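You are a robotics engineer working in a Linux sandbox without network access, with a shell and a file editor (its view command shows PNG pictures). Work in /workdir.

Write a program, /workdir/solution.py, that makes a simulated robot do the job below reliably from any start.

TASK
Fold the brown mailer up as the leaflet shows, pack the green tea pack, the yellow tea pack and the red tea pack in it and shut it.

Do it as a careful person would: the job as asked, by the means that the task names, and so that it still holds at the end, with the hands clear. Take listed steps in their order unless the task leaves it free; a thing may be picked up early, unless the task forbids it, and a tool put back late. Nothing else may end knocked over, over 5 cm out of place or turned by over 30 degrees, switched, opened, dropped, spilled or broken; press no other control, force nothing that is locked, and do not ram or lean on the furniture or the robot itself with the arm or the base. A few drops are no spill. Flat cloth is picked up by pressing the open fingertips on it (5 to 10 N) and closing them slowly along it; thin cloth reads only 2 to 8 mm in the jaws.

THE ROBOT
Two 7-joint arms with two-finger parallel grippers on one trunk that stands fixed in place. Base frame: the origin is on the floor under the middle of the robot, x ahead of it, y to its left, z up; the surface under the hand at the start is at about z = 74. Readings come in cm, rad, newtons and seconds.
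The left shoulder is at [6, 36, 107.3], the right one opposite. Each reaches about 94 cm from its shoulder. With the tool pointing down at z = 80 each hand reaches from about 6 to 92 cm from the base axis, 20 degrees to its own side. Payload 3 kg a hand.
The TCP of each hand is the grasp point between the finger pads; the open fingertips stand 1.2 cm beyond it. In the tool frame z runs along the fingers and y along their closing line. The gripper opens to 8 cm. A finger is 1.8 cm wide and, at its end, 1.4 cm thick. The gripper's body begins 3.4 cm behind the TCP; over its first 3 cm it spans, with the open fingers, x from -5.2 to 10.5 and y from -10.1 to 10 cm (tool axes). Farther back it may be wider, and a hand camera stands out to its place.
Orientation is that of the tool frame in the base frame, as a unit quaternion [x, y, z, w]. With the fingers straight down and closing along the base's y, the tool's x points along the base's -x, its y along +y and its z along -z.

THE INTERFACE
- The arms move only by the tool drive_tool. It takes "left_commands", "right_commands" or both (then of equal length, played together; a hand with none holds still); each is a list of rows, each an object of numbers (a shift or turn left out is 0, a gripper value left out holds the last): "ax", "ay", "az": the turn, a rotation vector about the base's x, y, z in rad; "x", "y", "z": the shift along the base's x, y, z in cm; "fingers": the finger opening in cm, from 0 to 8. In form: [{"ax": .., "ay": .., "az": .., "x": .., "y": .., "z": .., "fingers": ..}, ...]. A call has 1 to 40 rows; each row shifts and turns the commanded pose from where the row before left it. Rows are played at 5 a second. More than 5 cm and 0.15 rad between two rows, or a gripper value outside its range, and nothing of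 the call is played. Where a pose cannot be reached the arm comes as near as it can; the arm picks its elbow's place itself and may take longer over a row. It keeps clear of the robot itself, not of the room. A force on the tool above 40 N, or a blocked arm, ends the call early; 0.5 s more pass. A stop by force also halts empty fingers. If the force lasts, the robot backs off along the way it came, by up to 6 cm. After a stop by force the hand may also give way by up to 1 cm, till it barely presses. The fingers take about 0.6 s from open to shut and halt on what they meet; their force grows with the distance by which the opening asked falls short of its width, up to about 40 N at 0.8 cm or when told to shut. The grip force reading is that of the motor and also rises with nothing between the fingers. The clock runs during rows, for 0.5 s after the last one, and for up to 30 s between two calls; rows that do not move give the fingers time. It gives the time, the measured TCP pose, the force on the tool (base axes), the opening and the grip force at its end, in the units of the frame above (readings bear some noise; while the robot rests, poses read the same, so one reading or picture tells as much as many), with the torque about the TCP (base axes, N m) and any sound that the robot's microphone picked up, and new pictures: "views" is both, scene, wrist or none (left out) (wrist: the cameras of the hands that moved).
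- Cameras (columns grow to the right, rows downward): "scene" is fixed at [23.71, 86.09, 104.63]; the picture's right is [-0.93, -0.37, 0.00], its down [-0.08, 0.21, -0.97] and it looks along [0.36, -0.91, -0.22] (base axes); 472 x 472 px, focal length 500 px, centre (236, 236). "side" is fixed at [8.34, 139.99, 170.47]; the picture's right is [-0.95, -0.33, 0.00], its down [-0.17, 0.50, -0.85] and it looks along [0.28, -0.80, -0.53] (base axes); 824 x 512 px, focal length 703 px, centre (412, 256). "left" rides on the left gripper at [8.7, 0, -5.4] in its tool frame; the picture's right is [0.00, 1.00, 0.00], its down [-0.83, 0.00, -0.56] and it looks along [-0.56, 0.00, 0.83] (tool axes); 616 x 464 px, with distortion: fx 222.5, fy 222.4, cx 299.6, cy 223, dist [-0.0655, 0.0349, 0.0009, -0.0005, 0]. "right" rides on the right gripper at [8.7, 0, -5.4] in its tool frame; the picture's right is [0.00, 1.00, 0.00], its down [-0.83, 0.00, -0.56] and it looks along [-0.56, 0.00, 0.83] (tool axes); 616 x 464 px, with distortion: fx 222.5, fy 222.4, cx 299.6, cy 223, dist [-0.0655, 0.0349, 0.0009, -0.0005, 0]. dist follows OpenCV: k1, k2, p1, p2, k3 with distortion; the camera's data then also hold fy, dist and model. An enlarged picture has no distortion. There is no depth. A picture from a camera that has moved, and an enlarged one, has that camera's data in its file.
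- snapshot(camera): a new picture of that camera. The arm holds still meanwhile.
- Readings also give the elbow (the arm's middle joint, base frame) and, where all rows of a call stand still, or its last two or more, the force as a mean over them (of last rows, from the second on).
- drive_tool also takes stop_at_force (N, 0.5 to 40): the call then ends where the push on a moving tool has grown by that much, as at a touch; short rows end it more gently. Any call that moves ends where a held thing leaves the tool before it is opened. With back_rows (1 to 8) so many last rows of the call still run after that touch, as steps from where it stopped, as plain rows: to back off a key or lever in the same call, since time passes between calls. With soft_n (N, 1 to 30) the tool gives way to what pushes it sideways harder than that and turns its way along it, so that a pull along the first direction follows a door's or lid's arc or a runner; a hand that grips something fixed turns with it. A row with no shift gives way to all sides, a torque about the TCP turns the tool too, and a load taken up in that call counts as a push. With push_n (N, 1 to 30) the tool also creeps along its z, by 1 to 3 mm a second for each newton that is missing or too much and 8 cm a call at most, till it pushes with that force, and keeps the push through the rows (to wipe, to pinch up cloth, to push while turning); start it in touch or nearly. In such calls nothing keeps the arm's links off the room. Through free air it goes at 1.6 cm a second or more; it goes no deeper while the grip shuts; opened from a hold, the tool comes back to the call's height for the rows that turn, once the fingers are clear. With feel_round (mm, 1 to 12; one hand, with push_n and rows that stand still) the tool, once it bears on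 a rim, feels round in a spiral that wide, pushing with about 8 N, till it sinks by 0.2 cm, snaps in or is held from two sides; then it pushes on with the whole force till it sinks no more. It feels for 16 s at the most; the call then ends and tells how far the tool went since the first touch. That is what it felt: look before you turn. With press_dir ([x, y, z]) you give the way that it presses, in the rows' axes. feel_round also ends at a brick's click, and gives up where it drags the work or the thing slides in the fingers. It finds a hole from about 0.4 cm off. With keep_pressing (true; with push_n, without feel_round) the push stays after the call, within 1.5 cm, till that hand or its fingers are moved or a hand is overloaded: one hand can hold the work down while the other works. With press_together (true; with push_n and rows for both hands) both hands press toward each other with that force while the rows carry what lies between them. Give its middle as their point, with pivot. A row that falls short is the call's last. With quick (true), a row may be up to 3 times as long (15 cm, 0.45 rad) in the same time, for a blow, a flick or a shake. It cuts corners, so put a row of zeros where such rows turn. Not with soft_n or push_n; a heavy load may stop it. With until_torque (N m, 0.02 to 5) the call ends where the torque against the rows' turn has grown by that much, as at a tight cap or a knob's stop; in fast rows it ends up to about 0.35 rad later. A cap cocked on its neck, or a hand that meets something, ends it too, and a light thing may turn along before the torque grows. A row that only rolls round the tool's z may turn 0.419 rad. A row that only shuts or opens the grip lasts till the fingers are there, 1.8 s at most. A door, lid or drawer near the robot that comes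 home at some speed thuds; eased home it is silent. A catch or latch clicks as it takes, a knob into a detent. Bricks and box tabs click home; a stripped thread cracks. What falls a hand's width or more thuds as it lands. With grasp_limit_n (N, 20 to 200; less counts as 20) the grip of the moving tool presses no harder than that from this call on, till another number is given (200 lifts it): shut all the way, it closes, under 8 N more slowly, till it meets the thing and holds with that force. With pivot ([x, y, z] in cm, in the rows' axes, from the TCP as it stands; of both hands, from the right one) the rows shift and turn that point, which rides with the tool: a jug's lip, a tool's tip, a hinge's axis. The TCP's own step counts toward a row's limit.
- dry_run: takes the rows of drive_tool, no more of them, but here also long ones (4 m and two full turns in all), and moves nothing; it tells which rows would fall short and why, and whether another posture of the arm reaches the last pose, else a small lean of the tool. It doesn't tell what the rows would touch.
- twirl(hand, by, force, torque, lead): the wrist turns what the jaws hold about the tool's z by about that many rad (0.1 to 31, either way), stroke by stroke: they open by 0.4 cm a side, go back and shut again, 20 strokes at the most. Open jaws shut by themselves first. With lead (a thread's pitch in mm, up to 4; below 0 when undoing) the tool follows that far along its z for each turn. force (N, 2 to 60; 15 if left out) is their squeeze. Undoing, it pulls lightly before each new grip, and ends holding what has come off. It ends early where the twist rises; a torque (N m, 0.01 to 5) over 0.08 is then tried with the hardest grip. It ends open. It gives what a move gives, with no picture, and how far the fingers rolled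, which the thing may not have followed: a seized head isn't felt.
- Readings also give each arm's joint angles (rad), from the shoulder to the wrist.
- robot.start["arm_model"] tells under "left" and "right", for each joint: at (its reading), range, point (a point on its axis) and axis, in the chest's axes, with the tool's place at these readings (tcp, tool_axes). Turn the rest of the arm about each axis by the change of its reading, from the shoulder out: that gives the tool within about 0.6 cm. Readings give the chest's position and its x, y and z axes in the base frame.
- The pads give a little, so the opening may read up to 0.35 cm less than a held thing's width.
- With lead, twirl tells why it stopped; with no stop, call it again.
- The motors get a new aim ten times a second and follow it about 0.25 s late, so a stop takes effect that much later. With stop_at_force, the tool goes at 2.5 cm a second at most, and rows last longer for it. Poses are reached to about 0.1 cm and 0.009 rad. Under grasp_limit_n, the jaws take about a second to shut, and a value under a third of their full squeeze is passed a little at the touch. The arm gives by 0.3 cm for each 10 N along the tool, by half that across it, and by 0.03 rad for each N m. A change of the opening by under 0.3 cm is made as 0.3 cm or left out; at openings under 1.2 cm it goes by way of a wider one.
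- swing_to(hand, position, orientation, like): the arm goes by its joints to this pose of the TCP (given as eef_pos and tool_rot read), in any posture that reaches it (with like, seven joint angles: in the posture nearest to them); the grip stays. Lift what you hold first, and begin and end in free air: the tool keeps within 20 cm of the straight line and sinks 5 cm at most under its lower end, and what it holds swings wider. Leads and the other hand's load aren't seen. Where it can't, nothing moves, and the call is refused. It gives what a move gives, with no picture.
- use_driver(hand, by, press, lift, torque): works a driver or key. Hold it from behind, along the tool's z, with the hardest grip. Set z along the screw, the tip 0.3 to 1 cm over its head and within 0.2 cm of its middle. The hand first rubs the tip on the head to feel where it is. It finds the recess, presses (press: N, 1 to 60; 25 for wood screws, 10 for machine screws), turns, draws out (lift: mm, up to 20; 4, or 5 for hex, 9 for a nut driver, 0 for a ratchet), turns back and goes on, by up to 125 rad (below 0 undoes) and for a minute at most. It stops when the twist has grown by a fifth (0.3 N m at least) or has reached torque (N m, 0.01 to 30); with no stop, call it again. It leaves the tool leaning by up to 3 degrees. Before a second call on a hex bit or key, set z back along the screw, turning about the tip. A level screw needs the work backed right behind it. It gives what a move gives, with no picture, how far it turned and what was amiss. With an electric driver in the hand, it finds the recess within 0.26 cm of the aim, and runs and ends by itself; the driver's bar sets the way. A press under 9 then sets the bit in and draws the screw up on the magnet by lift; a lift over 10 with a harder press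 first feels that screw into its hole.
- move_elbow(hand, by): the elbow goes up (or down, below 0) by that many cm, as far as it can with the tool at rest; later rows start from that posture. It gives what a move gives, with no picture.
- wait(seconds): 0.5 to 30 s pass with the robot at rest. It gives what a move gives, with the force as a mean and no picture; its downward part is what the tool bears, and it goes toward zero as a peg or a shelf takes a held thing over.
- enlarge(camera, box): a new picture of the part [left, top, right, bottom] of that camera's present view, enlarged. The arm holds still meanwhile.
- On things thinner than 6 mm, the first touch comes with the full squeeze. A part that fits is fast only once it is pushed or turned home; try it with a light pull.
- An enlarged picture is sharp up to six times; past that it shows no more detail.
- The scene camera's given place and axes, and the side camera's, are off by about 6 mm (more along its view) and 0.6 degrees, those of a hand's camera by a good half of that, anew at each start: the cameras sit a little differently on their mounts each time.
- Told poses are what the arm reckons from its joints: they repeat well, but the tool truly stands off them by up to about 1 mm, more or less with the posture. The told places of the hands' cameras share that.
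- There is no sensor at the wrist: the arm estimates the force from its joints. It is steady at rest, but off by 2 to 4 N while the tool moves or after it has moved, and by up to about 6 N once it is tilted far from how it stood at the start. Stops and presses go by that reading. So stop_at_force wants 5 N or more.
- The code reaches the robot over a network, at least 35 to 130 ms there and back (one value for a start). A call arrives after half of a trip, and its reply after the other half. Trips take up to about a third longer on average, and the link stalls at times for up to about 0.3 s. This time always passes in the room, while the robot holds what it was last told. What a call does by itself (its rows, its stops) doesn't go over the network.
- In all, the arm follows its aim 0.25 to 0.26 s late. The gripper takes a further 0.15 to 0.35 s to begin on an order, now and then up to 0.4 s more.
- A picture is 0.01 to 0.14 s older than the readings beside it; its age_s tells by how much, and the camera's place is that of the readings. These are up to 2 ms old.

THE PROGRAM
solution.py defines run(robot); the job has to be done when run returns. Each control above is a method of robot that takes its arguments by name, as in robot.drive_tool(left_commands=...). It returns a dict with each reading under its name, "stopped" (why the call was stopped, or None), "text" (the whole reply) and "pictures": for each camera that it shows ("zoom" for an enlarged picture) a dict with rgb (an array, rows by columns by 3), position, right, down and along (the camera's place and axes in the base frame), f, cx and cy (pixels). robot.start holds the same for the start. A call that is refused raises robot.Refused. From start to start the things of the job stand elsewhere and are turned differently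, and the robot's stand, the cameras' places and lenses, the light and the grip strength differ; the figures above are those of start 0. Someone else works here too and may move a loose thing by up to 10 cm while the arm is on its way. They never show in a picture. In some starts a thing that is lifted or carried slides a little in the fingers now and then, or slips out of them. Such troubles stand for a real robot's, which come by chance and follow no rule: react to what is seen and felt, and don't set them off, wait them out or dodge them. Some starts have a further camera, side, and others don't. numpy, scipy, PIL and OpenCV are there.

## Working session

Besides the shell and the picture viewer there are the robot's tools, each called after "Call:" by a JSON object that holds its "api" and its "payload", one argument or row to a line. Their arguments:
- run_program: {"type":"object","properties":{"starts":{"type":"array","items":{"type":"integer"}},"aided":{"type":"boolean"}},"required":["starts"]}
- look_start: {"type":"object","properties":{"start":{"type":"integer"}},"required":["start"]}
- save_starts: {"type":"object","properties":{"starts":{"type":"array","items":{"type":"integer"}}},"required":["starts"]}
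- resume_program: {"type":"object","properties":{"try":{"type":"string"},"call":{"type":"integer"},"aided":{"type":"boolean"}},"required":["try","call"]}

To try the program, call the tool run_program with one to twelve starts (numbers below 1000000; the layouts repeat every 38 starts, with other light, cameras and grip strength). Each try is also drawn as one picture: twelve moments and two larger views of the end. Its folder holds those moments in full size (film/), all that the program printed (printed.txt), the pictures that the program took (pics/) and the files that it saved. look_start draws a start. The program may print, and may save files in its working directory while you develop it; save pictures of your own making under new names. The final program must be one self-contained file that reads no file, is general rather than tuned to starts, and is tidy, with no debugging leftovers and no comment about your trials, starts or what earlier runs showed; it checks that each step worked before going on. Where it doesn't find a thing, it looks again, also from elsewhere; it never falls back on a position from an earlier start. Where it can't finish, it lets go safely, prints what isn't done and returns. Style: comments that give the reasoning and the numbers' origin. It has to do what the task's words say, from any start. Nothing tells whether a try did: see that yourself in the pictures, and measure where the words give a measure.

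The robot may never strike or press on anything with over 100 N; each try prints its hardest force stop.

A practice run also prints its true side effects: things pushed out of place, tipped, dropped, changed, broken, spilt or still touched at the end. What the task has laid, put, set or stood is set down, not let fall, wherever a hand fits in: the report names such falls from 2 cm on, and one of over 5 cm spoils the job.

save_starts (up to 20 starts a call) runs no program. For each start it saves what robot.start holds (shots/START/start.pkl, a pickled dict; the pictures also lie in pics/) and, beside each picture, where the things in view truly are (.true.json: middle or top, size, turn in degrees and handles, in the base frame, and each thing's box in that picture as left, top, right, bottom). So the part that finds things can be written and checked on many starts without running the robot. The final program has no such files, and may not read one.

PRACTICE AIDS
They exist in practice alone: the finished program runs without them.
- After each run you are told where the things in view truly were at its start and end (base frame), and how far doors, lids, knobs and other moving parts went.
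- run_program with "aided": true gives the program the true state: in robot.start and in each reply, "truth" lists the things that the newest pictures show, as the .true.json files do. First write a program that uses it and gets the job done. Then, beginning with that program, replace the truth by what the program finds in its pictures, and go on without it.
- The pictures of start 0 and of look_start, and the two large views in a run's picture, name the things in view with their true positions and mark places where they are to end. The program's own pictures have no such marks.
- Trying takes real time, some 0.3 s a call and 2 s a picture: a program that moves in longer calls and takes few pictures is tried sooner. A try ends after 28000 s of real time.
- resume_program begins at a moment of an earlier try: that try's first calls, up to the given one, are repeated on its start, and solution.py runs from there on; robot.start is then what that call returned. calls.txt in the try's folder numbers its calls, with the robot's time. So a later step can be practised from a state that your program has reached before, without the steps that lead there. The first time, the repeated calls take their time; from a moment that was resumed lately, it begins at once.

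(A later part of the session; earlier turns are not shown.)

```bash
cd /workdir && cat p6.py
```

```text
# ---------------------------------------------------------------- walls

def wall_grip(F, angle, up=2.2, opening=None):
    """The left hand's jaws on the left end of the front wall, their pads this far up from its crease."""
    return wall_frame(F, -1, angle).at((-8.85, -WALL_Y - up, HALF), turn(EX, 90) * tool(-EX), (0, 0, 0.3), opening)


def raise_walls(job):
    """Stand the front and the back wall up, and leave both in the left hand's keeping.

    Neither can be overbent far enough to stand alone. The right hand raises each by its ear; the
    left one pinches the front wall so deep that the end of its body lies on the back wall's ear.
    """
    F, front, back = job.F, (1, -1), (1, 1)
    # Both wrists will lean toward the robot. With the elbows up they would pass through the
    # straight position, where two joints have to spin against each other.
    job.settle('left', ELBOW_OUT)
    job.settle('right', ELBOW_IN)
    rest = job.angles.get(('wall', -1), 0)
    job.approach({'right': ear_grip(F, front, 22, rest, back=3.5, opening=5)})
    take_ear(job, 'right', F, front, 22, rest)
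    job.angles['wall', -1] = 65
    job.go({'right': [ear_grip(F, front, 22, a) for a in steps(rest, 66, 5)]})
    job.hover({'left': wall_grip(F, 65, 9, 2)})
    job.go({'left': wall_grip(F, 65, 9)})
    job.go({'left': wall_grip(F, 65)}, step=1)
    job.pinch('left', 'front wall')
    leave_ear(job, 'right', F, front, 22, 66)
    job.lift(['right'], 14)
    job.go({'left': [wall_grip(F, a) for a in steps(65, 83, 4)]})
    job.angles['wall', -1] = 83

    # The wrist cannot follow the back wall all the way in one grip. Held at 58 degrees it rests at 30.
    rest = job.angles.get(('wall', 1), 0)
    ready = ear_grip(F, back, 38 if rest < 25 else 68, rest, back=3.5, opening=5)
    job.hover({'right': ready})
    job.go({'right': ready})
    job.angles['wall', 1] = 90
    if rest < 25:
        take_ear(job, 'right', F, back, 38, rest)
        job.go({'right': [ear_grip(F, back, 38, a) for a in steps(rest, 58, 5)]})
        job.wait(4)
        rest = 30
        job.go({'right': [ear_grip(F, back, 38, a) for a in steps(58, rest, 5)]})
        job.grip('right', 2.5)
    take_ear(job, 'right', F, back, 68, rest)
    job.go({'right': [ear_grip(F, back, 68, a) for a in steps(rest, 92, 4)]})

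    job.go({'left': wall_grip(F, 95, 2.1)}, swing=0.05, rest=2)
    job.angles['wall', -1] = 92
    leave_ear(job, 'right', F, back, 68, 92)


def roll_side(job, side):
    """Take a side's strip up by its end and roll it over the ears, till the jaws are astride it."""
    hand, F = hand_at(side), job.F
    flap = Flap(F, (side * SIDE_X, -0.5), side, SIDE_LENGTH, opening=6)
    job.hover({hand: flap.ready()})
    for _ in range(5):
        job.go({hand: [raised(flap.ready(), 8), flap.ready()]})
        flap.raise_edge(job, hand, 2.6, 3.6)
        # The strip bends at all three creases at once; the wrist leans out to keep its body off the end.
        job.go({hand: [flap.under(a, np.interp(a, (20, 45), (11.5, 10.7)), np.interp(a, (20, 40, 70, 90), (-2, 22, 22, 12)))
                       for a in steps(20, 88, 4)]}, step=1)
        view = job.view(hand)
        where_it_lay = F([(side * X, Y, 0) for X in range(17, 22) for Y in range(-5, 6)])
        job.share = np.nanmean(view.sample(view.mask('brown'), view.project(where_it_lay), np.nan))
        if job.share < 0.4:
            break
    else:
        raise Trouble(f'the strip on the {hand} does not come up')
    # The outer wall now lies against the ears, and the inner one turns about their top edge.
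    job.go({hand: [flap.under(a, 4.4, np.interp(a, (90, 150), (12, 0)), (-0.5, 5.95))
                   for a in steps(90, 180, 8)]}, step=1)
    job.go({hand: [F.at((side * X, -0.5, z), tool(-EY)) for X, z in ((9.23, 4.5), (9.49, 3.2), (9.49, 2.6))]}, step=0.5)


def lock_side(job, side):
    """Set the inner wall against the ears and press it down, till its two tabs click into the floor's slots."""
    hand, F = hand_at(side), job.F

    def pad(X, z):
        """The inner finger's pad at X, with the jaws 3 cm apart. Pressing bends the arm backward."""
        return F.at((side * (X + 1.5), -0.5 - 0.17 * max(0, 1.65 - z), z), tool(-EY))

    job.grip(hand, 3)
    job.clicks = 0
    for ease, depth in ((0.45, 0.15), (0.25, 0.05), (0.65, 0.05), (0.45, -0.1), (0.1, -0.1)):
        # The wall ends up at X = 9; the two arms give 0.1 cm a newton, so 10 is a push of 10 N.
        job.go({hand: pad(8.2, 2)}, step=0.3)
        job.go({hand: pad(10, 2.3)}, step=0.15, rest=2)
        # The gripper's body meets the top strip at 1.65 and presses 26 N harder for each cm more. Once
        # friction holds the tabs over their slots the finger lets off, for they need a straight 32 N.
        job.go({hand: [pad(9.8, 1.7), pad(9.8, 1)]}, step=0.1)
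        job.go({hand: [pad(9.7 - ease, 0.85), pad(9.7 - ease, depth)]}, step=0.1, rest=4, feel=True)
        job.go({hand: [pad(9.3, 1.7), pad(8.5, 2.6)]}, step=0.3, rest=2)
        job.resync(hand)
        if job.clicks > 1:
            break
    if not job.clicks:
        raise Trouble(f'the tabs on the {hand} have not clicked home')
    job.grip(hand, 6)
    job.angles.update({(name, side): 90 for name in ('outer', 'top', 'inner')})


def change_hands(job):
    """The right side keeps both walls up; the right hand takes the box so that the left is free."""
    def hold(back=0, opening=None):
        return job.F.at((7.2, -WALL_Y, 3.9), tool(EX, 10), (0, 0, back), opening)

    job.hover({'right': hold(5, 3)})
    job.go({'right': hold(5)})
    job.go({'right': hold()}, step=1)
    job.pinch('right', 'front wall')
    if job.holds_card('left'):
        job.go({'left': wall_grip(job.F, 89, 2.1)}, swing=0.05)
        job.grip('left', 3)
    job.angles['wall', -1] = 90


def turn_ear_in(job):
    """Sweep the left front ear round with one finger of the open jaws, again to spring back from 156 degrees."""
    def behind(angle, off=0):
        along, outward = vec(-cosd(angle), sind(angle), 0), vec(-sind(angle), -cosd(angle), 0)
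        off += HALF + abs(outward) @ (FINGER / 2, 0.9, 0)       # the fingertip is 1.8 cm wide
        finger = vec(-EAR_X, -WALL_Y, 2.5) + 3.8 * along + off * outward
        return job.F.at(finger - (3 + FINGER / 2) * EX, tool(-EY), TIP, 6)

    job.hover({'left': behind(0, 1.5)})
    job.go({'left': [raised(behind(0, 1.5), 6), behind(0, 1.5)]}, step=2)
    job.go({'left': [behind(a) for a in steps(0, 156, 8)]})
    job.wait(4)
    job.go({'left': [behind(a) for a in steps(156, 70, 10)]})
    job.angles['ear', -1, -1] = 90


def fold_next(job):
    """The next step toward the open box; False once it stands."""
    if ('inner', 1) in job.angles:
        job.look()
    else:
        walls = [wall for wall in (('wall', -1), ('wall', 1)) if wall in job.angles]
        job.look(walls)
        if all(job.angles[wall] < 10 for wall in walls) and lay_out(job):
            return True
        raise_walls(job)
        roll_side(job, 1)
        lock_side(job, 1)
    change_hands(job)
    if ('ear', -1, -1) not in job.angles:
        turn_ear_in(job)
    roll_side(job, -1)
    lock_side(job, -1)
    job.grip('right', 3)
    return False


def pack_next(job):
    """Put the next pack in; False if all are in."""
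    job.face()
    job.locate(job.views, ['lid'])
    job.packed = [c for c in PACKS if is_packed(job, c)]
    waiting = [c for c in PACKS if c not in job.packed]
    if waiting:
        job.search(partial(job.find_pack, waiting[0]), [job.view(h) for h in HANDS])
        put_in(job, waiting[0])
    return bool(waiting)


# ---------------------------------------------------------------- lid

def lid_frame(F, lid):
    """The upright lid tipped forward by this angle."""
    return F.about(LID_HINGE, EX, lid)


def tuck_frame(F, lid, tuck):
    return lid_frame(F, lid).about(LID_HINGE + LID_LENGTH * EZ, EX, tuck)


def on_lid(lid, r):
    """The point of the lid's outer face r short of the ridge between lid and tuck."""
    return lid_frame(ORIGIN, lid)(LID_HINGE + (0, HALF, LID_LENGTH - r))


def on_tuck(lid, tuck, r, off=HALF):
    """The point of the tuck's outer face r beyond that ridge."""
    return tuck_frame(ORIGIN, lid, tuck)(LID_HINGE + (0, off, LID_LENGTH + r))


def tuck_grip(F, side, lid=0, tuck=0, back=0, opening=None):
    """Jaws on the tuck's end, toward this side of the box and the camera toward the other."""
    return tuck_frame(F, lid, tuck).at(LID_HINGE + (4 * side, 0, LID_LENGTH + 3.9), tool(-side * EX), (0, 0, back), opening)


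def take_tuck(job, side):
    hand = hand_at(-side)
    job.approach({hand: tuck_grip(job.F, side, back=4, opening=6)})
    job.go({hand: tuck_grip(job.F, side)}, step=1.5)
    job.pinch(hand, 'tuck')
    return hand


def fold_wing(job, side):
    """Sweep a wing round with a level hand and squeeze it against the lid: from 158 degrees it
    springs back to 92 and so passes between the wall and the packs. The other hand holds the lid meanwhile."""
    hand, F, gap = hand_at(side), job.F, 3.4

    def pad(x, y, opening=None):
        """The tip of the front finger's pad x outward and y back from the wing's crease."""
        return F.at(LID_HINGE + (side * (WING_X + x), y + gap / 2, 6.3), tool(-side * EX, 85, side * EX), TIP, opening)

    def behind(angle, r):
        """The front finger's back against the wing at this angle."""
        return pad(r * cosd(angle) + HALF * sind(angle), FINGER - r * sind(angle) + HALF * cosd(angle))

    holder = take_tuck(job, side)
    job.go({holder: tuck_grip(F, side, back=-0.1)})     # a little weight on the box, or it slides
    job.fly({hand: pad(14, 3, gap)})
    job.go({hand: pad(3.9, 2.3)})
    job.go({hand: [behind(a, np.interp(a, (0, 40), (3.9, 4.3))) for a in steps(0, 90, 7)]}, step=1)
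    job.go({hand: [pad(-1.4, -2.8), pad(-2.9, -2.15)]}, step=0.6)
    job.grip(hand, 1.6)
    job.wait(4)
    job.grip(hand, gap)
    job.go({hand: [pad(-1.4, -2.8), pad(1.5, -2.95)]}, step=0.6)
    job.go({hand: pad(14, -1)})
    job.fly({hand: home(hand)})
    job.grip(holder, 6)
    job.angles['wing', side] = 92


def start_tuck(job):
    """Bend the tuck as far as a pinching wrist can: from 50 degrees it springs back to 25."""
    hand = take_tuck(job, -1)
    pressed = Frame(job.F.p - 0.35 * EZ, job.F.R)       # about 12 N down keep the light box from sliding
    job.go({hand: [tuck_grip(pressed, -1, 0, a) for a in steps(0, 50, 5)]})
    job.wait(3)
    job.go({hand: [tuck_grip(pressed, -1, 0, a) for a in steps(50, 28, 5)]})
    job.grip(hand, 5)
    job.go({hand: tuck_grip(job.F, -1, 0, 28, back=5)})
    job.angles['tuck'] = 25


def crease_tuck(job):
    """Press the tuck on to 98 degrees under the gripper's body; it rests at 55.

    A push from straight above runs down the upright lid and so cannot shift the box.
    """
    def roof(lid, tuck, lean, up=0):
        """The body on the tuck, the shut fingers half a centimetre in front of its end."""
        card = [on_tuck(lid, tuck, r, off) for r in np.linspace(0, TUCK_LENGTH, 27) for off in (HALF, -HALF)]
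        leaning = turn(EX, lean)
        _, y, z = leaning.inv().apply(card + [on_lid(lid, 0)]).T
        tips = z.max() - PALM + up
        # The fingers' backs thicken toward the body.
        front = (y - np.interp(z - tips, (0, 1.5, 4.25), (FINGER, 1.43, 2.48))).min() - 0.5 - 0.4 * up
        return job.F.at(leaning.apply((0, front, tips)), leaning * tool(-EX), TIP, 0)

    job.approach({'left': roof(2, 25, 0, 2.5)})
    job.go({'left': roof(2, 25, 0, 0.3)}, step=0.6)
    job.go({'left': [roof(*x) for x in path((2, 25, 0), (4, 60, 0), (4, 98, 12))]}, step=0.8)
    job.wait(3)
    job.go({'left': [roof(*x) for x in path((4, 98, 12), (3, 50, 0), size=8)]})
    job.angles['tuck'] = 55


def shut_lid(job):
    """Take the ridge between open jaws and carry the tuck inside the front wall.

    The tuck's end clears that wall only from 102 degrees on, and its spring against the wall is what
    keeps the lid shut, so it is bent to 110 and no more. The front fingertip bends it while the lid
    is still steep and the push goes downward; then the rear one takes over the lid.
    """
    F, gap, rear = job.F, 6.5, 6.6

    def jaws(point, lean, y, opening=None):
        """The point between the fingertips y behind their middle, on this point of the mailer."""
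        leaning = turn(EX, lean)
        return F.at(point - y * leaning.apply(EY), leaning * tool(EX), TIP, opening)

    def astride(lid, front):
        """The tuck's angle and the hand's lean with both fingertips touching."""
        tuck = brentq(lambda t: np.linalg.norm(on_lid(lid, rear) - on_tuck(lid, t, front)) - gap, 60, 150)
        _, y, z = on_lid(lid, rear) - on_tuck(lid, tuck, front)
        return tuck, np.degrees(np.arctan2(z, y))

    lid, tuck = job.angles['lid'], job.angles['tuck']
    bent, lean = astride(30, 3.7)
    job.approach({'right': jaws(on_tuck(lid, tuck, 3.7, 2.5), lean, -gap / 2, gap)})
    job.go({'right': jaws(on_tuck(lid, tuck, 3.7), lean, -gap / 2)}, step=0.5)
    job.go({'right': [jaws(on_tuck(*x, 3.7), lean, -gap / 2)
                     for x in path((lid, tuck), (max(lid, 10), 85), (30, bent))]}, step=0.8)
    # Letting the front fingertip creep up the tuck keeps the rear one loaded, and the box pressed down.
    job.go({'right': [jaws(on_lid(a, rear), astride(a, front)[1], gap / 2)
                     for a, front in path((30, 3.7), (45, 3.2), (60, 2.8), (73, 2.4), size=2)]}, step=0.8)
    lean = astride(73, 2.4)[1]
    job.go({'right': jaws(on_lid(74, rear), lean, 4, 8)}, step=0.25, rest=3)
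    job.go({'right': [jaws(on_lid(a, rear), lean * (90 - a) / 16, 4) for a in steps(74, 93, 2)]})
    job.wait(5)
    job.lift(['right'], 14)
    job.angles.update(lid=90, tuck=90)


def close_next(job):
    """The next step toward the shut mailer; False once it is shut."""
    job.face()
    if job.angles['lid'] > 80:
        job.measure('lid', range(20, 96, 2))
    job.locate(job.views, ['lid'])
    if job.angles['lid'] > 80:
        return False
    flat = [side for side in (1, -1) if job.measure(('wing', side), range(0, 125, 4)) < 80]
    tuck = job.measure('tuck', range(0, 95, 3))
    if flat:
        fold_wing(job, flat[0])
    elif tuck < 15:
        start_tuck(job)
    elif tuck < 42:
        crease_tuck(job)
    else:
        shut_lid(job)
    return True


# ---------------------------------------------------------------- the job

def put_back(job):
    """Take a pack that is still in the jaws back the way it came, and set it down."""
    if job.load and job.opening(job.load[0]) > 2:
        hand, trail = job.load
        job.go({hand: trail[max(nearest(trail, job.aim[hand][0]), 1):0:-1]})
        lower(job, hand, trail[0])
        release(job, hand)
    job.load = None


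def withdraw(job):
    """Draw the hands back along their fingers. One that pinches the mailer goes last and opens wide,
    since the friction of a wall that springs against a finger would lift it."""
    for hand in sorted(HANDS, key=job.holds_card):
        if job.holds_card(hand):
            job.grip(hand, 8)
        p, R = job.aim[hand]
        if p[2] < TABLE + job.ceiling():
            job.go({hand: (p - 6 * R.apply(EZ), None)}, step=1.5)


def let_go(job):
    """Free both hands without dropping or dragging anything, and take them home."""
    for step in (put_back, withdraw, Job.park):
        for _ in range(2):
            with suppress(Trouble):
                step(job)
                break


def persist(job, step):
    """Repeat a step till it says that nothing is left; after trouble it starts from a new look."""
    troubles = 0
    for _ in range(30):
        try:
            if not step(job):
                return
        except Trouble as trouble:
            troubles += 1
            if troubles > 6:
                raise
            print(f'Trying again, as {trouble}.')
            let_go(job)
    raise Trouble('it does not come out as it should')


STAGES = (('finding the blank', Job.survey), ('folding the box', fold_next),
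          ('packing the tea', pack_next), ('shutting the lid', close_next))


def run(robot):
    job = Job(robot)
    for i, (_, step) in enumerate(STAGES):
        try:
            persist(job, step)
        except Trouble as trouble:
            let_go(job)
            print(f'Stopped, as {trouble}. Not done:', ', '.join(name for name, _ in STAGES[i:]))
            return
    print('The mailer is folded, packed and shut.')
```

```bash
cd /workdir && cat dev.py && cat nv.py && python nv.py 084 | head -250
```

```text
import pickle
np.set_printoptions(precision=2,suppress=True,legacy='1.25')
def note(*a):
    with open('notes.txt','a') as f: print(*a,file=f)
def short(name): return ''.join(w[0] for w in name.split()[2:]).upper()
class Dev(Job):
    def __init__(s,robot):
        s.n=0; s.T={}; s.stage=0
        if STATE: robot.start.update({k:v for k,v in MODEL.items() if k not in robot.start})
        super().__init__(robot); s.upd(robot.start)
        if STATE:
            s.n=N0; s.stage,F,s.angles,s.table,cams,s.packed=STATE; s.F=Frame.flat(*F)
            for c,(m,t) in zip(s.cameras.values(),cams): c.mount=vec(*m); c.table_tone=vec(*t)
    def dump(s):
        if s.F and s.table:
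            with open('states.txt','a') as f: print(s.n,(s.stage,(*map(float,s.F.p[:2]),float(s.F.yaw)),{k:float(v) for k,v in s.angles.items()},tuple(map(float,s.table)),[(c.mount.tolist(),c.table_tone.tolist()) for c in s.cameras.values()],s.packed),file=f)
    def upd(s,r):
        tr=r.get('truth')
        if isinstance(tr,dict): tr=tr.get('things',tr)
        for t in tr or []:
            o=s.T.get(t['name']); s.T[t['name']]=dict(t,n=s.n)
            if o and ('pack' in t['name'] or t['name']=='brown mailer') and np.linalg.norm(np.subtract(o['centre'],t['centre']))>1: note(s.n,'moved',t['name'],o['centre'],t['centre'],t['yaw'],t.get('tilt'))
    def call(s,name,**k):
        s.n+=1; r=super().call(name,**k); s.upd(r); s.dump()
        with open('log.txt','a') as f: f.write('#### %d %s\n%s\n'%(s.n,name,r['text']))
        for l in r['text'].split('\n'):
            if l.startswith(('heard','stopped')) or 'out of reach' in l: note(s.n,'~',l[:150])
        return r
    def resync(s,h):
        d=s.pose(h)[0]-s.aim[h][0]
        if np.linalg.norm(d)>.2: note(s.n,'drift',h[0],d)
        super().resync(h)
    def hinges(s): return ' '.join('%s=%.0f'%(short(n),t['now']) for n,t in sorted(s.T.items()) if 'now' in t and t['n']>=s.n-1 and abs(t['now'])>1.5)
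    def ang(s,tag,hands=HANDS):
        for h in hands: s.call('snapshot',camera=h)
        note(s.n,tag,s.hinges(),s.off(),*[vec(*s.reading[h+'_wrist_force']).round() for h in HANDS])
    def off(s):
        m=s.T.get('brown mailer'); return 'off %s %.1f'%(s.F.local(vec(*m['centre']))[:2],wrap(m['yaw']-s.F.yaw)) if m else ''
    def locate(s,views,loose=(),cameras=()):
        try: super().locate(views,loose,cameras)
        finally:
            if s.F: note(s.n,'locate q%.2f'%s.share,s.F.p[:2],'%.1f'%s.F.yaw,s.off(),*['%s=%.0f'%(k,s.angles.get(k,0)) for k in loose],s.hinges(),*[c.mount*[1,1,1,57,57,57] for c in cameras])
    def measure(s,crease,choices):
        a=super().measure(crease,choices)
        if a: note(s.n,'measure',crease,a)
        return a
    def confirm(s,hands):
        try: super().confirm(hands)
        finally: note(s.n,'confirm %.2f'%s.share)
    def find_pack(s,c,views,lying=None):
        F=super().find_pack(c,views,lying); t=s.T.get(c+' tea pack')
        note(s.n,'pack',c,F.p[:2],'q%.2f'%s.share,s.packs[c][1]['z'],*(('off',F.local(vec(*t['centre']))[:2],'%.0f'%(wrap(2*(t['yaw']-F.yaw))/2)) if t else ())); return F
def traced(f):
    def g(job,*a,**k):
        note(job.n,'>>',f.__name__,*a); r=f(job,*a,**k)
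        if f.__name__=='roll_side': note(job.n,'lay%.2f'%job.share)
        return r
    return g
for name in 'set_aside put_in fold_ear slide_blank raise_walls roll_side lock_side change_hands turn_ear_in fold_wing start_tuck crease_tuck shut_lid let_go'.split(): globals()[name]=traced(globals()[name])
UPTO=9
def run(robot):
    job=Dev(robot)
    for i,(what,step) in enumerate(STAGES[:UPTO]):
        if i<job.stage: continue
        job.stage=i; job.dump(); note(job.n,'== stage',i,job.table)
        try: persist(job,step)
        except Trouble as e: let_go(job); print('STOP',job.n,what,e); return
    print('done',job.n)
def tab(job,side,tag):
    h=hand_at(side); job.call('snapshot',camera=h); T=job.T; g=lambda k:T.get('brown mailer %s %s'%(h,k),{}).get('now',np.nan)
    o,t,i=g('outer wall'),g('wall top'),g('inner wall'); p,R=job.pose(h); F=job.F
    print('%s o%.1f t%.1f i%.1f tab %.2f %.2f e%.0f/%.0f w%.0f/%.0f'%(tag,o,t,i,9.83+5.8*cosd(o)+.68*cosd(o+t)+5.79*cosd(o+t+i),.15+5.8*sind(o)+.68*sind(o+t)+5.79*sind(o+t+i),g('front ear'),g('back ear'),*[T.get('brown mailer %s wall'%k,{}).get('now',np.nan) for k in('front','back')]),
          F.local(p+R.apply(TIP)),F.R.inv().apply(job.reading[h+'_wrist_force']).round(),job.clicks or '')
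"""nv.py RUN[_START] [fromcall] [-a|-m]: compact digest of each start of a run"""
import sys,glob,re
S={'set_aside':'as','put_in':'in','fold_ear':'ear','slide_blank':'slide','raise_walls':'walls','roll_side':'roll','lock_side':'lock','change_hands':'ch','turn_ear_in':'ear4','fold_wing':'wing','start_tuck':'t1','crease_tuck':'t2','shut_lid':'shut'}
for d in sorted(glob.glob('runs/%s*'%sys.argv[1].replace('_','_start')) if '_' not in sys.argv[1] else ['runs/'+sys.argv[1].replace('_','_start')]):
    out=['## '+d[5:]]; A=int(sys.argv[2]) if len(sys.argv)>2 and sys.argv[2][0]!='-' else 0; last=None; seen={}
    for l in open(d+'/notes.txt'):
        l=re.sub(r'\s+',' ',l).replace('[ ','[').replace(' ]',']').replace(', ',',').strip(); n,k=l.split()[:2]
        if int(n)<A: continue
        if '-a' in sys.argv: out.append('\n'+l[:170]); continue
        if k=='>>': w=l.split('>> ')[1].split(); out.append('%s:%s%s'%(n,S.get(w[0],w[0].upper()),w[1][:1] if len(w)>1 and w[1][0]!='[' else ''))
        elif k=='==' and ' 1 ' in l: out.append(l.split(' 1 ')[-1])
        elif k=='confirm': out.append('c'+l.split()[2][1:] if float(l.split()[2])<.9 else '')
        elif k=='locate':
            q=float(re.search(r'q(\S+)',l)[1]); m=re.search(r'off \[(\S+) (\S+)\] (\S+)',l)
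            if q<.78: out.append('q%.2f'%q)
            if m and (max(abs(float(m[1])),abs(float(m[2])))>.3 or abs(float(m[3]))>1) and int(n)>9: out.append(m[0])
            for a,v in re.findall(r'\b([A-Z]+)=(\S+)',l):
                v=int(v)
                if abs(seen.get(a,0)-v)>2 and not (88<=v<=93 and a!='L') and not (a=='TF' and (15<=v<=20 or 50<=v<=58)): out.append('%s=%d'%(a,v))
                seen[a]=v
        elif k=='measure': out.append(l.split('measure ')[1].replace("'",'').replace(' ','') if 'lid' in l or 'wall' in l else '')
        elif k=='pack':
            m=re.search(r'off \[(\S+) (\S+)\]',l)
            out.append(l[len(n)+6:][:60] if float(re.search(r'q(\S+)',l)[1])<.7 or ' 3.0' not in l else '')
        elif k=='moved': out.append('' if '-m' not in sys.argv else l[len(n):].replace(' tea pack',''))
        elif k=='~': out.append('' if 'as much as was asked' in l else 'cc' if l.endswith('heard: click,click') else '!%s %s'%(n,re.sub(r'stopped in row \d+ |the force on the tool passed its limit at |\(the readings.*|; the commanded.*| hand','',l[len(n)+3:])[:50]))
        elif k=='drift' or k=='==' or k=='lay0.00': pass
        else: out.append(l[:200])
    print(' '.join(o for o in out if o).replace(' \n','\n'))
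## 084_start12 (45,93,-55,69) 21:asy 41:asr 67:ear 96:slide 117:ear !133 (left): 40 N  133:LET_GO RBE=9 144:ear LBE=94 173:ear 202:walls 235:roll1 249:lock1 cc 256:ch 267:ear4 277:roll- 291:lock- cc 317:ing 341:iny 371:inr !379 (right): the held thing left the tool 379:LET_GO 390:inr 416:wing1 RLW=94 442:wing- LLW=94 468:t1 488:t2 504:shut lid88
## 084_start19 (35,84,-55,69) 14:asg 30:asr 46:ear 70:slide 87:ear 112:ear 137:walls 170:roll1 194:lock1 cc 201:ch 212:ear4 222:roll- 236:lock- cc 258:ing 281:iny 311:inr 337:wing1 RLW=94 363:wing- 389:t1 409:t2 425:shut lid94
## 084_start38 (40,87,-60,64) 15:asg 32:asr 55:asy 72:ear 97:slide 114:ear 139:ear 164:walls 197:roll1 221:lock1 cc !226 (right): 40 N  228:ch 239:ear4 249:roll- 273:lock- !283 (left): 40 N  !288 (left): 40 N  !293 (left): 40 N  !298 (left): 40 N  299:LET_GO q0.64 LIW=108 LWT=70 307:ch 312:roll- 325:lock- cc 343:ing 367:iny 397:inr 423:wing1 RLW=94 449:wing- 475:t1 495:t2 511:shut lid86
## 084_start39 (30,79,-69,54) 14:asy 30:asr 46:asg 62:ear 87:slide 104:ear 129:ear 154:walls 187:roll1 201:lock1 cc !206 (right): 40 N  208:ch 219:ear4 229:roll- 253:lock- cc !263 (left): 40 N  276:ing 300:iny 330:inr 356:wing1 382:wing- 408:t1 428:t2 c.89 444:shut lid88
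## 084_start40 (45,92,-65,59) 16:ear 41:slide 58:ear 83:ear 108:walls 141:roll1 165:lock1 cc 172:ch 183:ear4 193:roll- 207:lock- cc 224:ing 248:iny 278:inr 304:wing1 330:wing- 356:t1 376:t2 392:shut lid90
## 084_start41 (30,77,-60,64) 14:asg 30:asy 47:asr 64:ear 89:slide 106:ear 131:ear 156:walls 189:roll1 203:lock1 cc !208 (right): 40 N  210:ch 221:ear4 231:roll- 255:lock- !260 (left): 40 N  cc 278:ing 302:iny 332:inr 358:wing1 384:wing- 410:t1 430:t2 446:shut lid94
```

```bash
cd /workdir && ./mk && python -c "import ast;ast.parse(open('solution.py').read())" && wc solution.py
```

```text
 1431  8920 66652 solution.py
```

Call:
{"api": "run_program", "payload": {
  "starts": [63,64]
}}

```text
start 63: the program ran to its end; ended at 939 s after 449 calls; force stops 1, the hardest at 40 N; side effects: none; picture: runs/085_start63/film.png
truly, at the start (base frame, cm): brown mailer middle [67.9, 4.2, 74.1], turned 43.0 degrees; green tea pack middle [77.0, 38.4, 75.5], turned 80.0 degrees; brown mailer inside top [67.6, 4.5, 74.3], turned 43.0 degrees; yellow tea pack middle [74.7, -24.5, 75.5], turned -57.0 degrees; red tea pack middle [65.8, -36.4, 75.5], turned -91.0 degrees; brown mailer right lid wing middle [63.7, 24.4, 74.1], turned to 0.0 degrees (shut 90.0, open 0.0); brown mailer tuck flap middle [50.2, 22.8, 74.1], turned to -0.0 degrees (shut 90.0, open 0.0); brown mailer lid middle [55.9, 16.8, 74.1], turned to -0.0 degrees (shut 90.0, open 0.0); brown mailer right back ear middle [70.7, 18.8, 74.1], turned to 0.0 degrees (shut 90.0, open 0.0); brown mailer back wall middle [61.8, 10.6, 74.1], turned to -0.0 degrees (shut 90.0, open 0.0); brown mailer left lid wing middle [48.0, 9.5, 74.1], turned to 0.0 degrees (shut 90.0, open 0.0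); brown mailer left front ear middle [65.1, -10.4, 74.1], turned to -0.0 degrees (shut 90.0, open 0.0); brown mailer right outer wall middle [77.2, 13.0, 74.1], turned to -0.0 degrees (shut 90.0, open 0.0); brown mailer right wall top middle [79.5, 15.2, 74.1], turned to 0.0 degrees (shut 90.0, open 0.0); brown mailer left back ear middle [53.2, 2.1, 74.1], turned to 0.0 degrees (shut 90.0, open 0.0); brown mailer left inner wall middle [54.0, -9.0, 74.1], turned to 0.0 degrees (shut 90.0, open 0.0)
truly, at the end (base frame, cm): brown mailer middle [58.8, -0.2, 74.1], turned -107.0 degrees; green tea pack middle [60.9, 5.5, 75.8], turned 73.0 degrees; brown mailer inside top [59.2, -0.3, 74.3], turned -107.0 degrees; yellow tea pack middle [59.2, 1.6, 75.8], turned -107.0 degrees; red tea pack middle [57.5, -4.3, 75.8], turned -107.0 degrees; brown mailer right wall top middle [56.0, -9.3, 80.0], turned to 90.1 degrees (shut 90.0, open 0.0); brown mailer left wall top middle [61.5, 8.9, 80.0], turned to 89.3 degrees (shut 90.0, open 0.0); brown mailer right outer wall middle [56.0, -9.6, 77.1], turned to 89.5 degrees (shut 90.0, open 0.0); brown mailer right lid wing middle [56.3, -8.4, 77.6], turned to 93.4 degrees (shut 90.0, open 0.0); brown mailer right front ear middle [52.9, -8.3, 77.0], turned to 89.5 degrees (shut 90.0, open 0.0); brown mailer right inner wall middle [56.2, -8.9, 77.1], turned to 89.2 degrees (shut 90.0, open 0.0); brown mailer left front ear middle [58.4, 9.9, 77.0], turned to 89.5 degrees (shut 90.0, open 0.0); brown mailer right back ear middle [59.1, -10.2, 76.9], turned to 89.5 degrees (shut 90.0, open 0.0); brown mailer left outer wall middle [61.6, 9.3, 77.1], turned to 89.5 degrees (shut 90.0, open 0.0); brown mailer left lid wing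 middle [61.3, 8.1, 77.6], turned to 91.9 degrees (shut 90.0, open 0.0); brown mailer left inner wall middle [61.4, 8.6, 77.1], turned to 90.0 degrees (shut 90.0, open 0.0)
truly, parts that move: brown mailer right lid wing turns from 90 (shut) to 0 (open) degrees: 0 at the start, 0 to 159.7 on the way, 93.4 at the end; brown mailer tuck flap turns from 90 (shut) to 0 (open) degrees: -0 at the start, -0.2 to 111.2 on the way, 88.4 at the end; brown mailer lid turns from 90 (shut) to 0 (open) degrees: -0 at the start, -1.9 to 91.1 on the way, 91.1 at the end; brown mailer right back ear turns from 90 (shut) to 0 (open) degrees: 0 at the start, 0 to 156.6 on the way, 89.5 at the end; brown mailer back wall turns from 90 (shut) to 0 (open) degrees: -0 at the start, -0 to 91.3 on the way, 91.2 at the end; brown mailer left lid wing turns from 90 (shut) to 0 (open) degrees: 0 at the start, 0 to 157 on the way, 91.9 at the end; brown mailer left front ear turns from 90 (shut) to 0 (open) degrees: -0 at the start, -2.5 to 158.9 on the way, 89.5 at the end; brown mailer right outer wall turns from 90 (shut) to 0 (open) degrees: -0 at the start, -0 to 90 on the way, 89.5 at the end
The mailer is folded, packed and shut.

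start 64: the program ran to its end; ended at 914 s after 469 calls; force stops 2, the hardest at 40 N; side effects: none; picture: runs/085_start64/film.png
truly, at the start (base frame, cm): brown mailer middle [59.0, -10.0, 74.1], turned -91.0 degrees; green tea pack middle [79.3, 19.6, 75.5], turned -99.0 degrees; brown mailer inside top [59.4, -10.0, 74.3], turned -91.0 degrees; yellow tea pack middle [70.9, -37.1, 75.5], turned 90.0 degrees; red tea pack middle [87.6, -27.3, 75.5], turned 176.0 degrees; brown mailer left inner wall middle [59.3, 9.1, 74.1], turned to 0.0 degrees (shut 90.0, open 0.0); brown mailer right inner wall middle [58.8, -29.2, 74.1], turned to 0.0 degrees (shut 90.0, open 0.0); brown mailer left wall top middle [59.2, 5.9, 74.1], turned to 0.0 degrees (shut 90.0, open 0.0); brown mailer left outer wall middle [59.2, 2.7, 74.1], turned to -0.0 degrees (shut 90.0, open 0.0); brown mailer right wall top middle [58.8, -26.0, 74.1], turned to 0.0 degrees (shut 90.0, open 0.0); brown mailer left back ear middle [67.8, 2.0, 74.1], turned to 0.0 degrees (shut 90.0, open 0.0); brown mailer right outer wall middle [58.9, -22.8, 74.1], turned to -0.0 degrees (shut 90.0, open 0.0); brown mailer left front ear middle [50.5, 2.2, 74.1], turned to -0.0 degrees (shut 90.0, open 0.0); brown mailer right front ear middle [50.2, -22.0, 74.1], turned to -0.0 degrees (shut 90.0, open 0.0); brown mailer right back ear middle [67.6, -22.2, 74.1], turned to 0.0 degrees (shut 90.0, open 0.0); brown mailer left lid wing middle [76.7, 0.6, 74.1], turned to 0.0 degrees (shut 90.0, open 0.0)
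truly, at the end (base frame, cm): brown mailer middle [59.0, -1.0, 74.1], turned -105.0 degrees; green tea pack middle [60.4, 4.9, 75.8], turned -106.0 degrees; brown mailer inside top [59.3, -1.1, 74.3], turned -105.0 degrees; yellow tea pack middle [59.5, 0.5, 75.8], turned 75.0 degrees; red tea pack middle [57.7, -5.2, 75.8], turned 75.0 degrees; brown mailer right wall top middle [56.5, -10.2, 80.0], turned to 87.2 degrees (shut 90.0, open 0.0); brown mailer right outer wall middle [56.4, -10.5, 77.1], turned to 89.5 degrees (shut 90.0, open 0.0); brown mailer right front ear middle [53.3, -9.3, 77.0], turned to 89.5 degrees (shut 90.0, open 0.0); brown mailer right lid wing middle [56.7, -9.3, 77.6], turned to 92.9 degrees (shut 90.0, open 0.0); brown mailer right inner wall middle [56.6, -9.8, 77.1], turned to 92.1 degrees (shut 90.0, open 0.0); brown mailer left wall top middle [61.4, 8.2, 80.0], turned to 88.0 degrees (shut 90.0, open 0.0); brown mailer right back ear middle [59.7, -11.0, 76.9], turned to 89.5 degrees (shut 90.0, open 0.0); brown mailer left front ear middle [58.2, 9.0, 77.0], turned to 89.5 degrees (shut 90.0, open 0.0); brown mailer left outer wall middle [61.5, 8.5, 77.1], turned to 89.5 degrees (shut 90.0, open 0.0); brown mailer left lid wing middle [61.1, 7.2, 77.7], turned to 94.8 degrees (shut 90.0, open 0.0); brown mailer left inner wall middle [61.3, 7.8, 77.1], turned to 91.3 degrees (shut 90.0, open 0.0)
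truly, parts that move: brown mailer left inner wall turns from 90 (shut) to 0 (open) degrees: 0 at the start, 0 to 110.1 on the way, 91.3 at the end; brown mailer right inner wall turns from 90 (shut) to 0 (open) degrees: 0 at the start, 0 to 114.7 on the way, 92.1 at the end; brown mailer left wall top turns from 90 (shut) to 0 (open) degrees: 0 at the start, 0 to 93 on the way, 88 at the end; brown mailer left outer wall turns from 90 (shut) to 0 (open) degrees: -0 at the start, -0 to 90 on the way, 89.5 at the end; brown mailer right wall top turns from 90 (shut) to 0 (open) degrees: 0 at the start, 0 to 87.8 on the way, 87.2 at the end; brown mailer left back ear turns from 90 (shut) to 0 (open) degrees: 0 at the start, 0 to 158.7 on the way, 89.5 at the end; brown mailer right outer wall turns from 90 (shut) to 0 (open) degrees: -0 at the start, -0 to 90.2 on the way, 89.5 at the end; brown mailer left front ear turns from 90 (shut) to 0 (open) degrees: -0 at the start, -1.9 to 156.2 on the way, 89.5 at the end
The mailer is folded, packed and shut.
```

View /workdir/runs/085_start64/film.png

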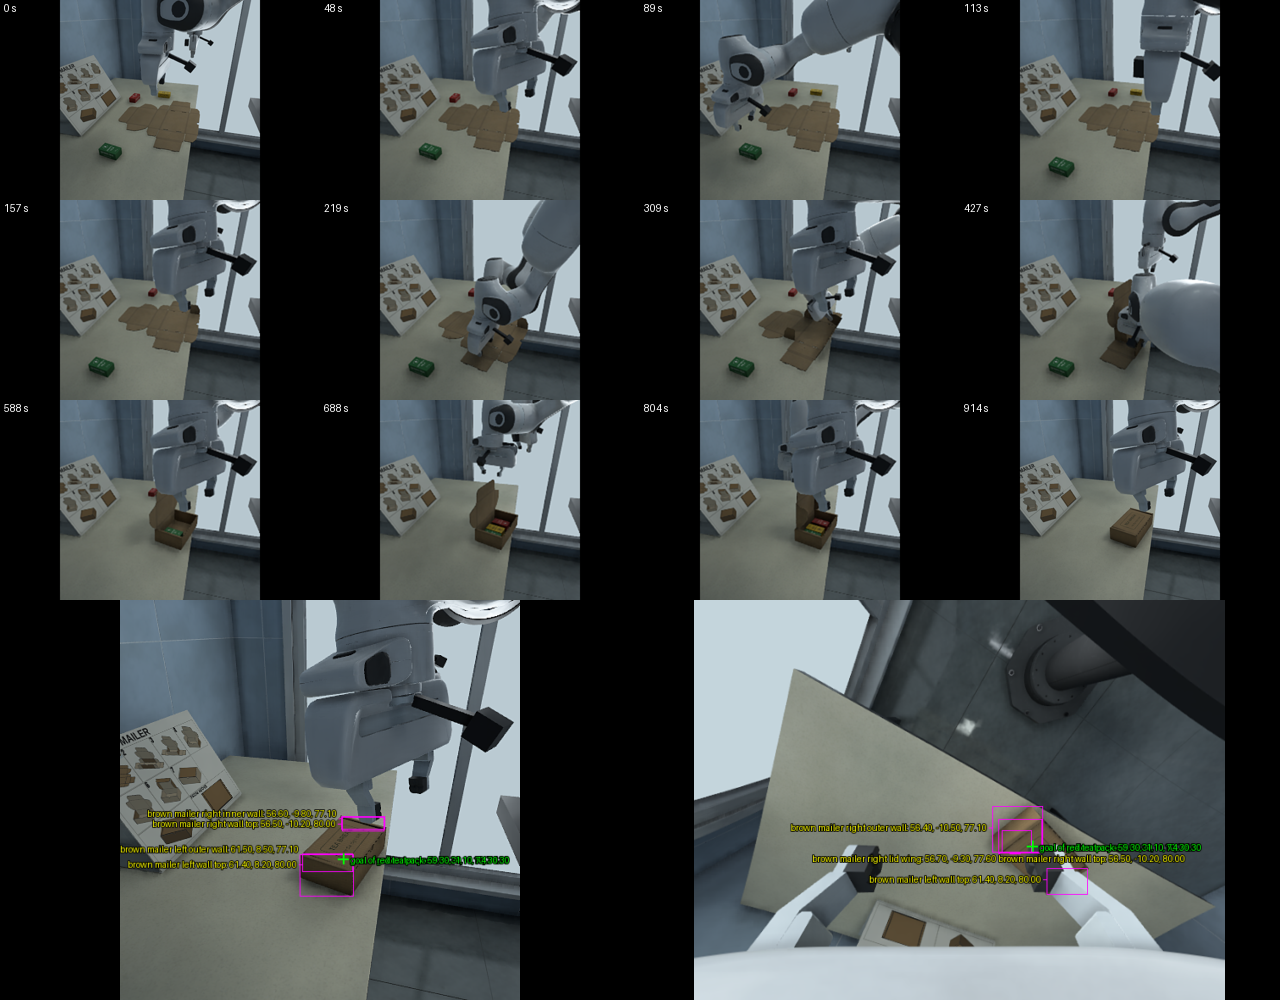

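```bash
cd /workdir && cp solution.py old/final_085.py && mkdir -p old/c11 && cp p?.py old/c11/ && ls runs/085_start64 runs/085_start64/film && cat lg.py loc.py
```

```text
runs/085_start64:
calls.txt
film
film.png
pics
printed.txt
solution.py

runs/085_start64/film:
00_0s.png
01_48s.png
02_89s.png
03_113s.png
04_157s.png
05_219s.png
06_309s.png
07_427s.png
08_588s.png
09_688s.png
10_804s.png
11_914s.png
"""lg.py RUN A B : compact view of calls"""
import sys,re,glob
run=glob.glob('runs/%s*'%sys.argv[1])[-1] if '_' not in sys.argv[1] else 'runs/'+sys.argv[1].replace('_','_start'); a,b=int(sys.argv[2]),int(sys.argv[3]); J='-j' in sys.argv
for blk in open(run+'/log.txt').read().split('#### ')[1:]:
    n=int(blk.split()[0])
    if a<=n<=b and 'eef_pos' in blk:
        g=lambda k:(re.search(r'^'+k+r': (.*)$',blk,re.M) or [0,''])[1].replace(',','').strip('[]')
        f=lambda k:' '.join('%.0f'%float(x) for x in re.findall(r'-?[\d.]+',g(k))[:3])
        print(n,blk.split()[1][:5],*['%s %s F(%s) o%s'%(h[0].upper(),g(h+'_eef_pos'),f(h+'_wrist_force'),g(h+'_opening'))+(' q '+' '.join('%.1f'%float(x) for x in g(h+'_joint angles').split()) if J else '') for h in('left','right')],*[l[:60] if not J else l[:260] for l in blk.split('\n') if l.startswith(('heard','stopped')) or 'out of reach' in l])
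"""loc.py RUN_START A B: hand poses and forces in the box frame (last state)"""
import sys,re,glob,numpy as np
from scipy.spatial.transform import Rotation as Rot
run='runs/'+sys.argv[1].replace('_','_start'); a,b=int(sys.argv[2]),int(sys.argv[3])
S=[l for l in open(run+'/states.txt') if int(l.split()[0])<=max(a,int(open(run+'/states.txt').readline().split()[0]))]; x,y,yaw=eval(S[-1].split(' ',1)[1])[1]; R=Rot.from_euler('z',-yaw,degrees=True)
for blk in open(run+'/log.txt').read().split('#### ')[1:]:
    n=int(blk.split()[0])
    if a<=n<=b and 'eef_pos' in blk:
        g=lambda k:np.array(eval(re.search(r'^'+k+r': (.*)$',blk,re.M)[1])); o=[]
        for h in('left','right'):
            T=Rot.from_quat(g(h+'_tool_rot')); o.append('%s tip %5.2f %5.2f %5.2f F %3.0f %3.0f %3.0f o%.2f'%(h[0].upper(),*R.apply(g(h+'_eef_pos')+T.apply([0,0,1.2])-[x,y,74]),*R.apply(g(h+'_wrist_force')),g(h+'_opening')))
        print(n,*o,*[l[:40] for l in blk.split('\n') if l.startswith(('heard','stopped')) or 'out of reach' in l])
```

```bash
cd /workdir && python nv.py 084_12 365 -a | head -24; python lg.py 084_12 372 392; echo; python nv.py 084_12 117 -a | head -12;  python loc.py 084_12 124 135
```

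```text
## 084_start12
369 locate q0.81 [51.99 0.66] -103.3 off [-0.02 -0.09] -0.7 lid=-1 LFE=90 LIW=90 LOW=90 LWT=90 RBE=90 RFE=90 RIW=89 ROW=90 RWT=90
371 pack red [76.27 -33.8] q0.95 3.0 off [-0.19 0.47] -1
371 >> put_in red
374 pack red [75.68 -34.01] q1.00 3.0 off [0.01 -0.12] 0
378 moved red tea pack [75.8,-34.0,75.5] [75.8,-34.0,80.0] 90.0 0
379 moved red tea pack [75.8,-34.0,80.0] [51.6,-27.2,75.5] 78.0 0
379 ~ stopped in row 13 (right hand): the held thing left the tool; the commanded pose is now the measured one
379 >> let_go
388 locate q0.79 [51.94 0.66] -103.2 off [-0.04 -0.04] -0.8 lid=-1 LFE=90 LIW=90 LOW=90 LWT=90 RBE=90 RFE=90 RIW=89 ROW=90 RWT=90
390 pack red [51.75 -27.23] q1.00 3.0 off [0. 0.15] -1
390 >> put_in red
393 pack red [51.48 -27.21] q1.00 3.0 off [0.04 -0.12] -1
397 moved red tea pack [51.6,-27.2,75.5] [51.6,-27.2,80.0] 78.0 0
398 moved red tea pack [51.6,-27.2,80.0] [48.3,-26.2,80.0] 77.0 0
399 confirm 0.97
400 moved red tea pack [48.3,-26.2,80.0] [51.0,-3.4,83.1] 77.0 0
401 moved red tea pack [51.0,-3.4,83.1] [51.0,-3.4,77.3] 77.0 0
402 moved red tea pack [51.0,-3.4,77.3] [51.1,-3.4,75.8] 77.0 0
402 ~ stopped in row 12 (right hand): the force on the tool changed by as much as was asked; the commanded pose now lies on the row's line,as far along as
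412 locate q0.80 [51.98 0.65] -103.1 off [-0.03 -0.08] -0.9 lid=-1 LFE=90 LIW=90 LOW=90 LWT=90 RBE=90 RFE=90 RIW=89 ROW=90 RWT=90
412 == stage 3 (45,93,-55,69)
416 locate q0.82 [51.99 0.66] -103.3 off [-0.02 -0.1] -0.7 lid=-1 LFE=90 LIW=90 LOW=90 LWT=90 RBE=90 RFE=90 RIW=89 ROW=90 RWT=90
416 >> fold_wing 1
372 drive L 48.97 30.9 106.92 F(-2 -0 0) o8.0 R 76.24 -33.77 88.75 F(-0 0 1) o5.54
373 drive L 48.96 30.9 106.93 F(-2 -0 0) o8.0 R 76.25 -33.78 82.77 F(0 0 1) o5.54
375 drive L 48.96 30.9 106.93 F(-2 -0 -0) o8.0 R 75.64 -34.0 79.28 F(0 0 2) o5.54
376 drive L 48.96 30.91 106.93 F(-2 -0 -0) o8.0 R 75.65 -33.97 76.78 F(-0 1 1) o5.54
377 drive L 48.96 30.9 106.93 F(-2 -0 -0) o8.0 R 75.65 -33.97 76.78 F(-0 1 0) o3.82
378 drive L 48.96 30.91 106.93 F(-1 0 -0) o8.0 R 75.68 -33.96 81.29 F(-0 2 -0) o3.82
379 drive L 48.97 30.9 106.92 F(-1 -0 -0) o8.0 R 48.2 -26.2 81.28 F(1 -0 0) o0.0 stopped in row 13 (right hand): the held thing left the tool
380 drive L 48.97 30.9 106.92 F(-1 -0 0) o8.0 R 48.22 -26.17 87.3 F(-0 -1 -0) o0.0
381 drive L 48.96 30.9 106.92 F(-1 0 0) o8.0 R 48.18 -26.16 100.51 F(0 1 -0) o0.0
382 drive L 48.96 30.89 106.93 F(-1 0 0) o8.0 R 48.64 -29.03 104.41 F(0 1 1) o0.0
383 drive L 48.96 30.91 106.93 F(-1 -0 -0) o8.0 R 48.97 -30.94 107.0 F(-0 0 1) o7.96
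384 swing L 48.98 30.87 106.94 F(-0 -1 0) o8.0 R 48.98 -31.03 106.98 F(-0 -0 1) o7.96
385 drive L 42.61 24.41 107.04 F(-1 -0 1) o8.0 R 42.7 -24.54 107.01 F(-0 1 0) o7.96
388 drive L 48.95 30.89 106.99 F(0 -0 1) o8.0 R 49.02 -31.03 106.99 F(0 1 1) o7.96
391 drive L 48.95 30.9 107.0 F(0 -0 1) o8.0 R 51.76 -27.22 88.76 F(0 0 0) o5.46
392 drive L 48.94 30.9 107.0 F(-0 0 1) o8.0 R 51.74 -27.22 82.71 F(0 0 1) o5.46

## 084_start12
117 pack green [80.66 35.92] q0.91 3.0 off [-0.31 -0.07] -1
117 pack yellow [56.08 -34.08] q0.93 3.0 off [0.07 0.29] -0
117 pack red [76.37 -33.82] q0.96 3.0 off [-0.17 0.57] -1
117 >> fold_ear [(1,1),(-1,1)]
122 confirm 0.99
125 confirm 0.99
133 ~ stopped in row 8 (left hand): the force on the tool passed its limit at 40 N (the readings are from after the stop); the commanded pose is now the mea
133 >> let_go
140 locate q0.84 [51.67 0.73] -103.7 off [-0.05 -0.08] -0.3 RBE=9 RFE=90
140 measure ('ear',1,-1) 95
140 measure ('ear',1,1) 10
126 L tip -11.65  0.05  0.31 F   0  -3   8 o7.96 R tip 16.99  8.28  1.02 F  -0   0   1 o0.00
127 L tip -11.65  0.06  0.31 F   1  -3   8 o7.96 R tip 16.97  8.26  0.09 F   1  -2   6 o0.00
128 L tip -11.65  0.06  0.31 F   1  -3   8 o7.96 R tip 16.82  8.27  0.09 F   0  -1   1 o0.00
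129 L tip -11.68  0.09  0.31 F  -0  -2   7 o7.96 R tip 16.26  8.34  0.10 F   8  -2   5 o0.00
130 L tip -11.77  0.15  0.32 F  -2  -2   8 o7.96 R tip 15.75  8.43  1.96 F   7   1   0 o0.00
131 L tip -11.73  0.12  0.32 F  -0  -2  10 o7.96 R tip 16.98  8.31  0.17 F  -0   0   1 o0.00
132 L tip -11.74  0.12  0.32 F  -1  -2  10 o7.96 R tip 16.01  8.40  0.09 F   7   2   0 o0.00
133 L tip -11.79  0.02  0.33 F   1  -1   2 o7.96 R tip 15.16  8.41  2.21 F   0   0   1 o0.00 stopped in row 8 (left hand): the force 
134 L tip -11.76  0.09  6.32 F   1  -0  -1 o7.96 R tip 15.19  8.44  2.21 F   0   0   1 o0.00
135 L tip -11.75  0.09  6.32 F   1  -0  -1 o7.96 R tip 14.99  8.40  8.20 F  -1   1  -0 o0.00
```

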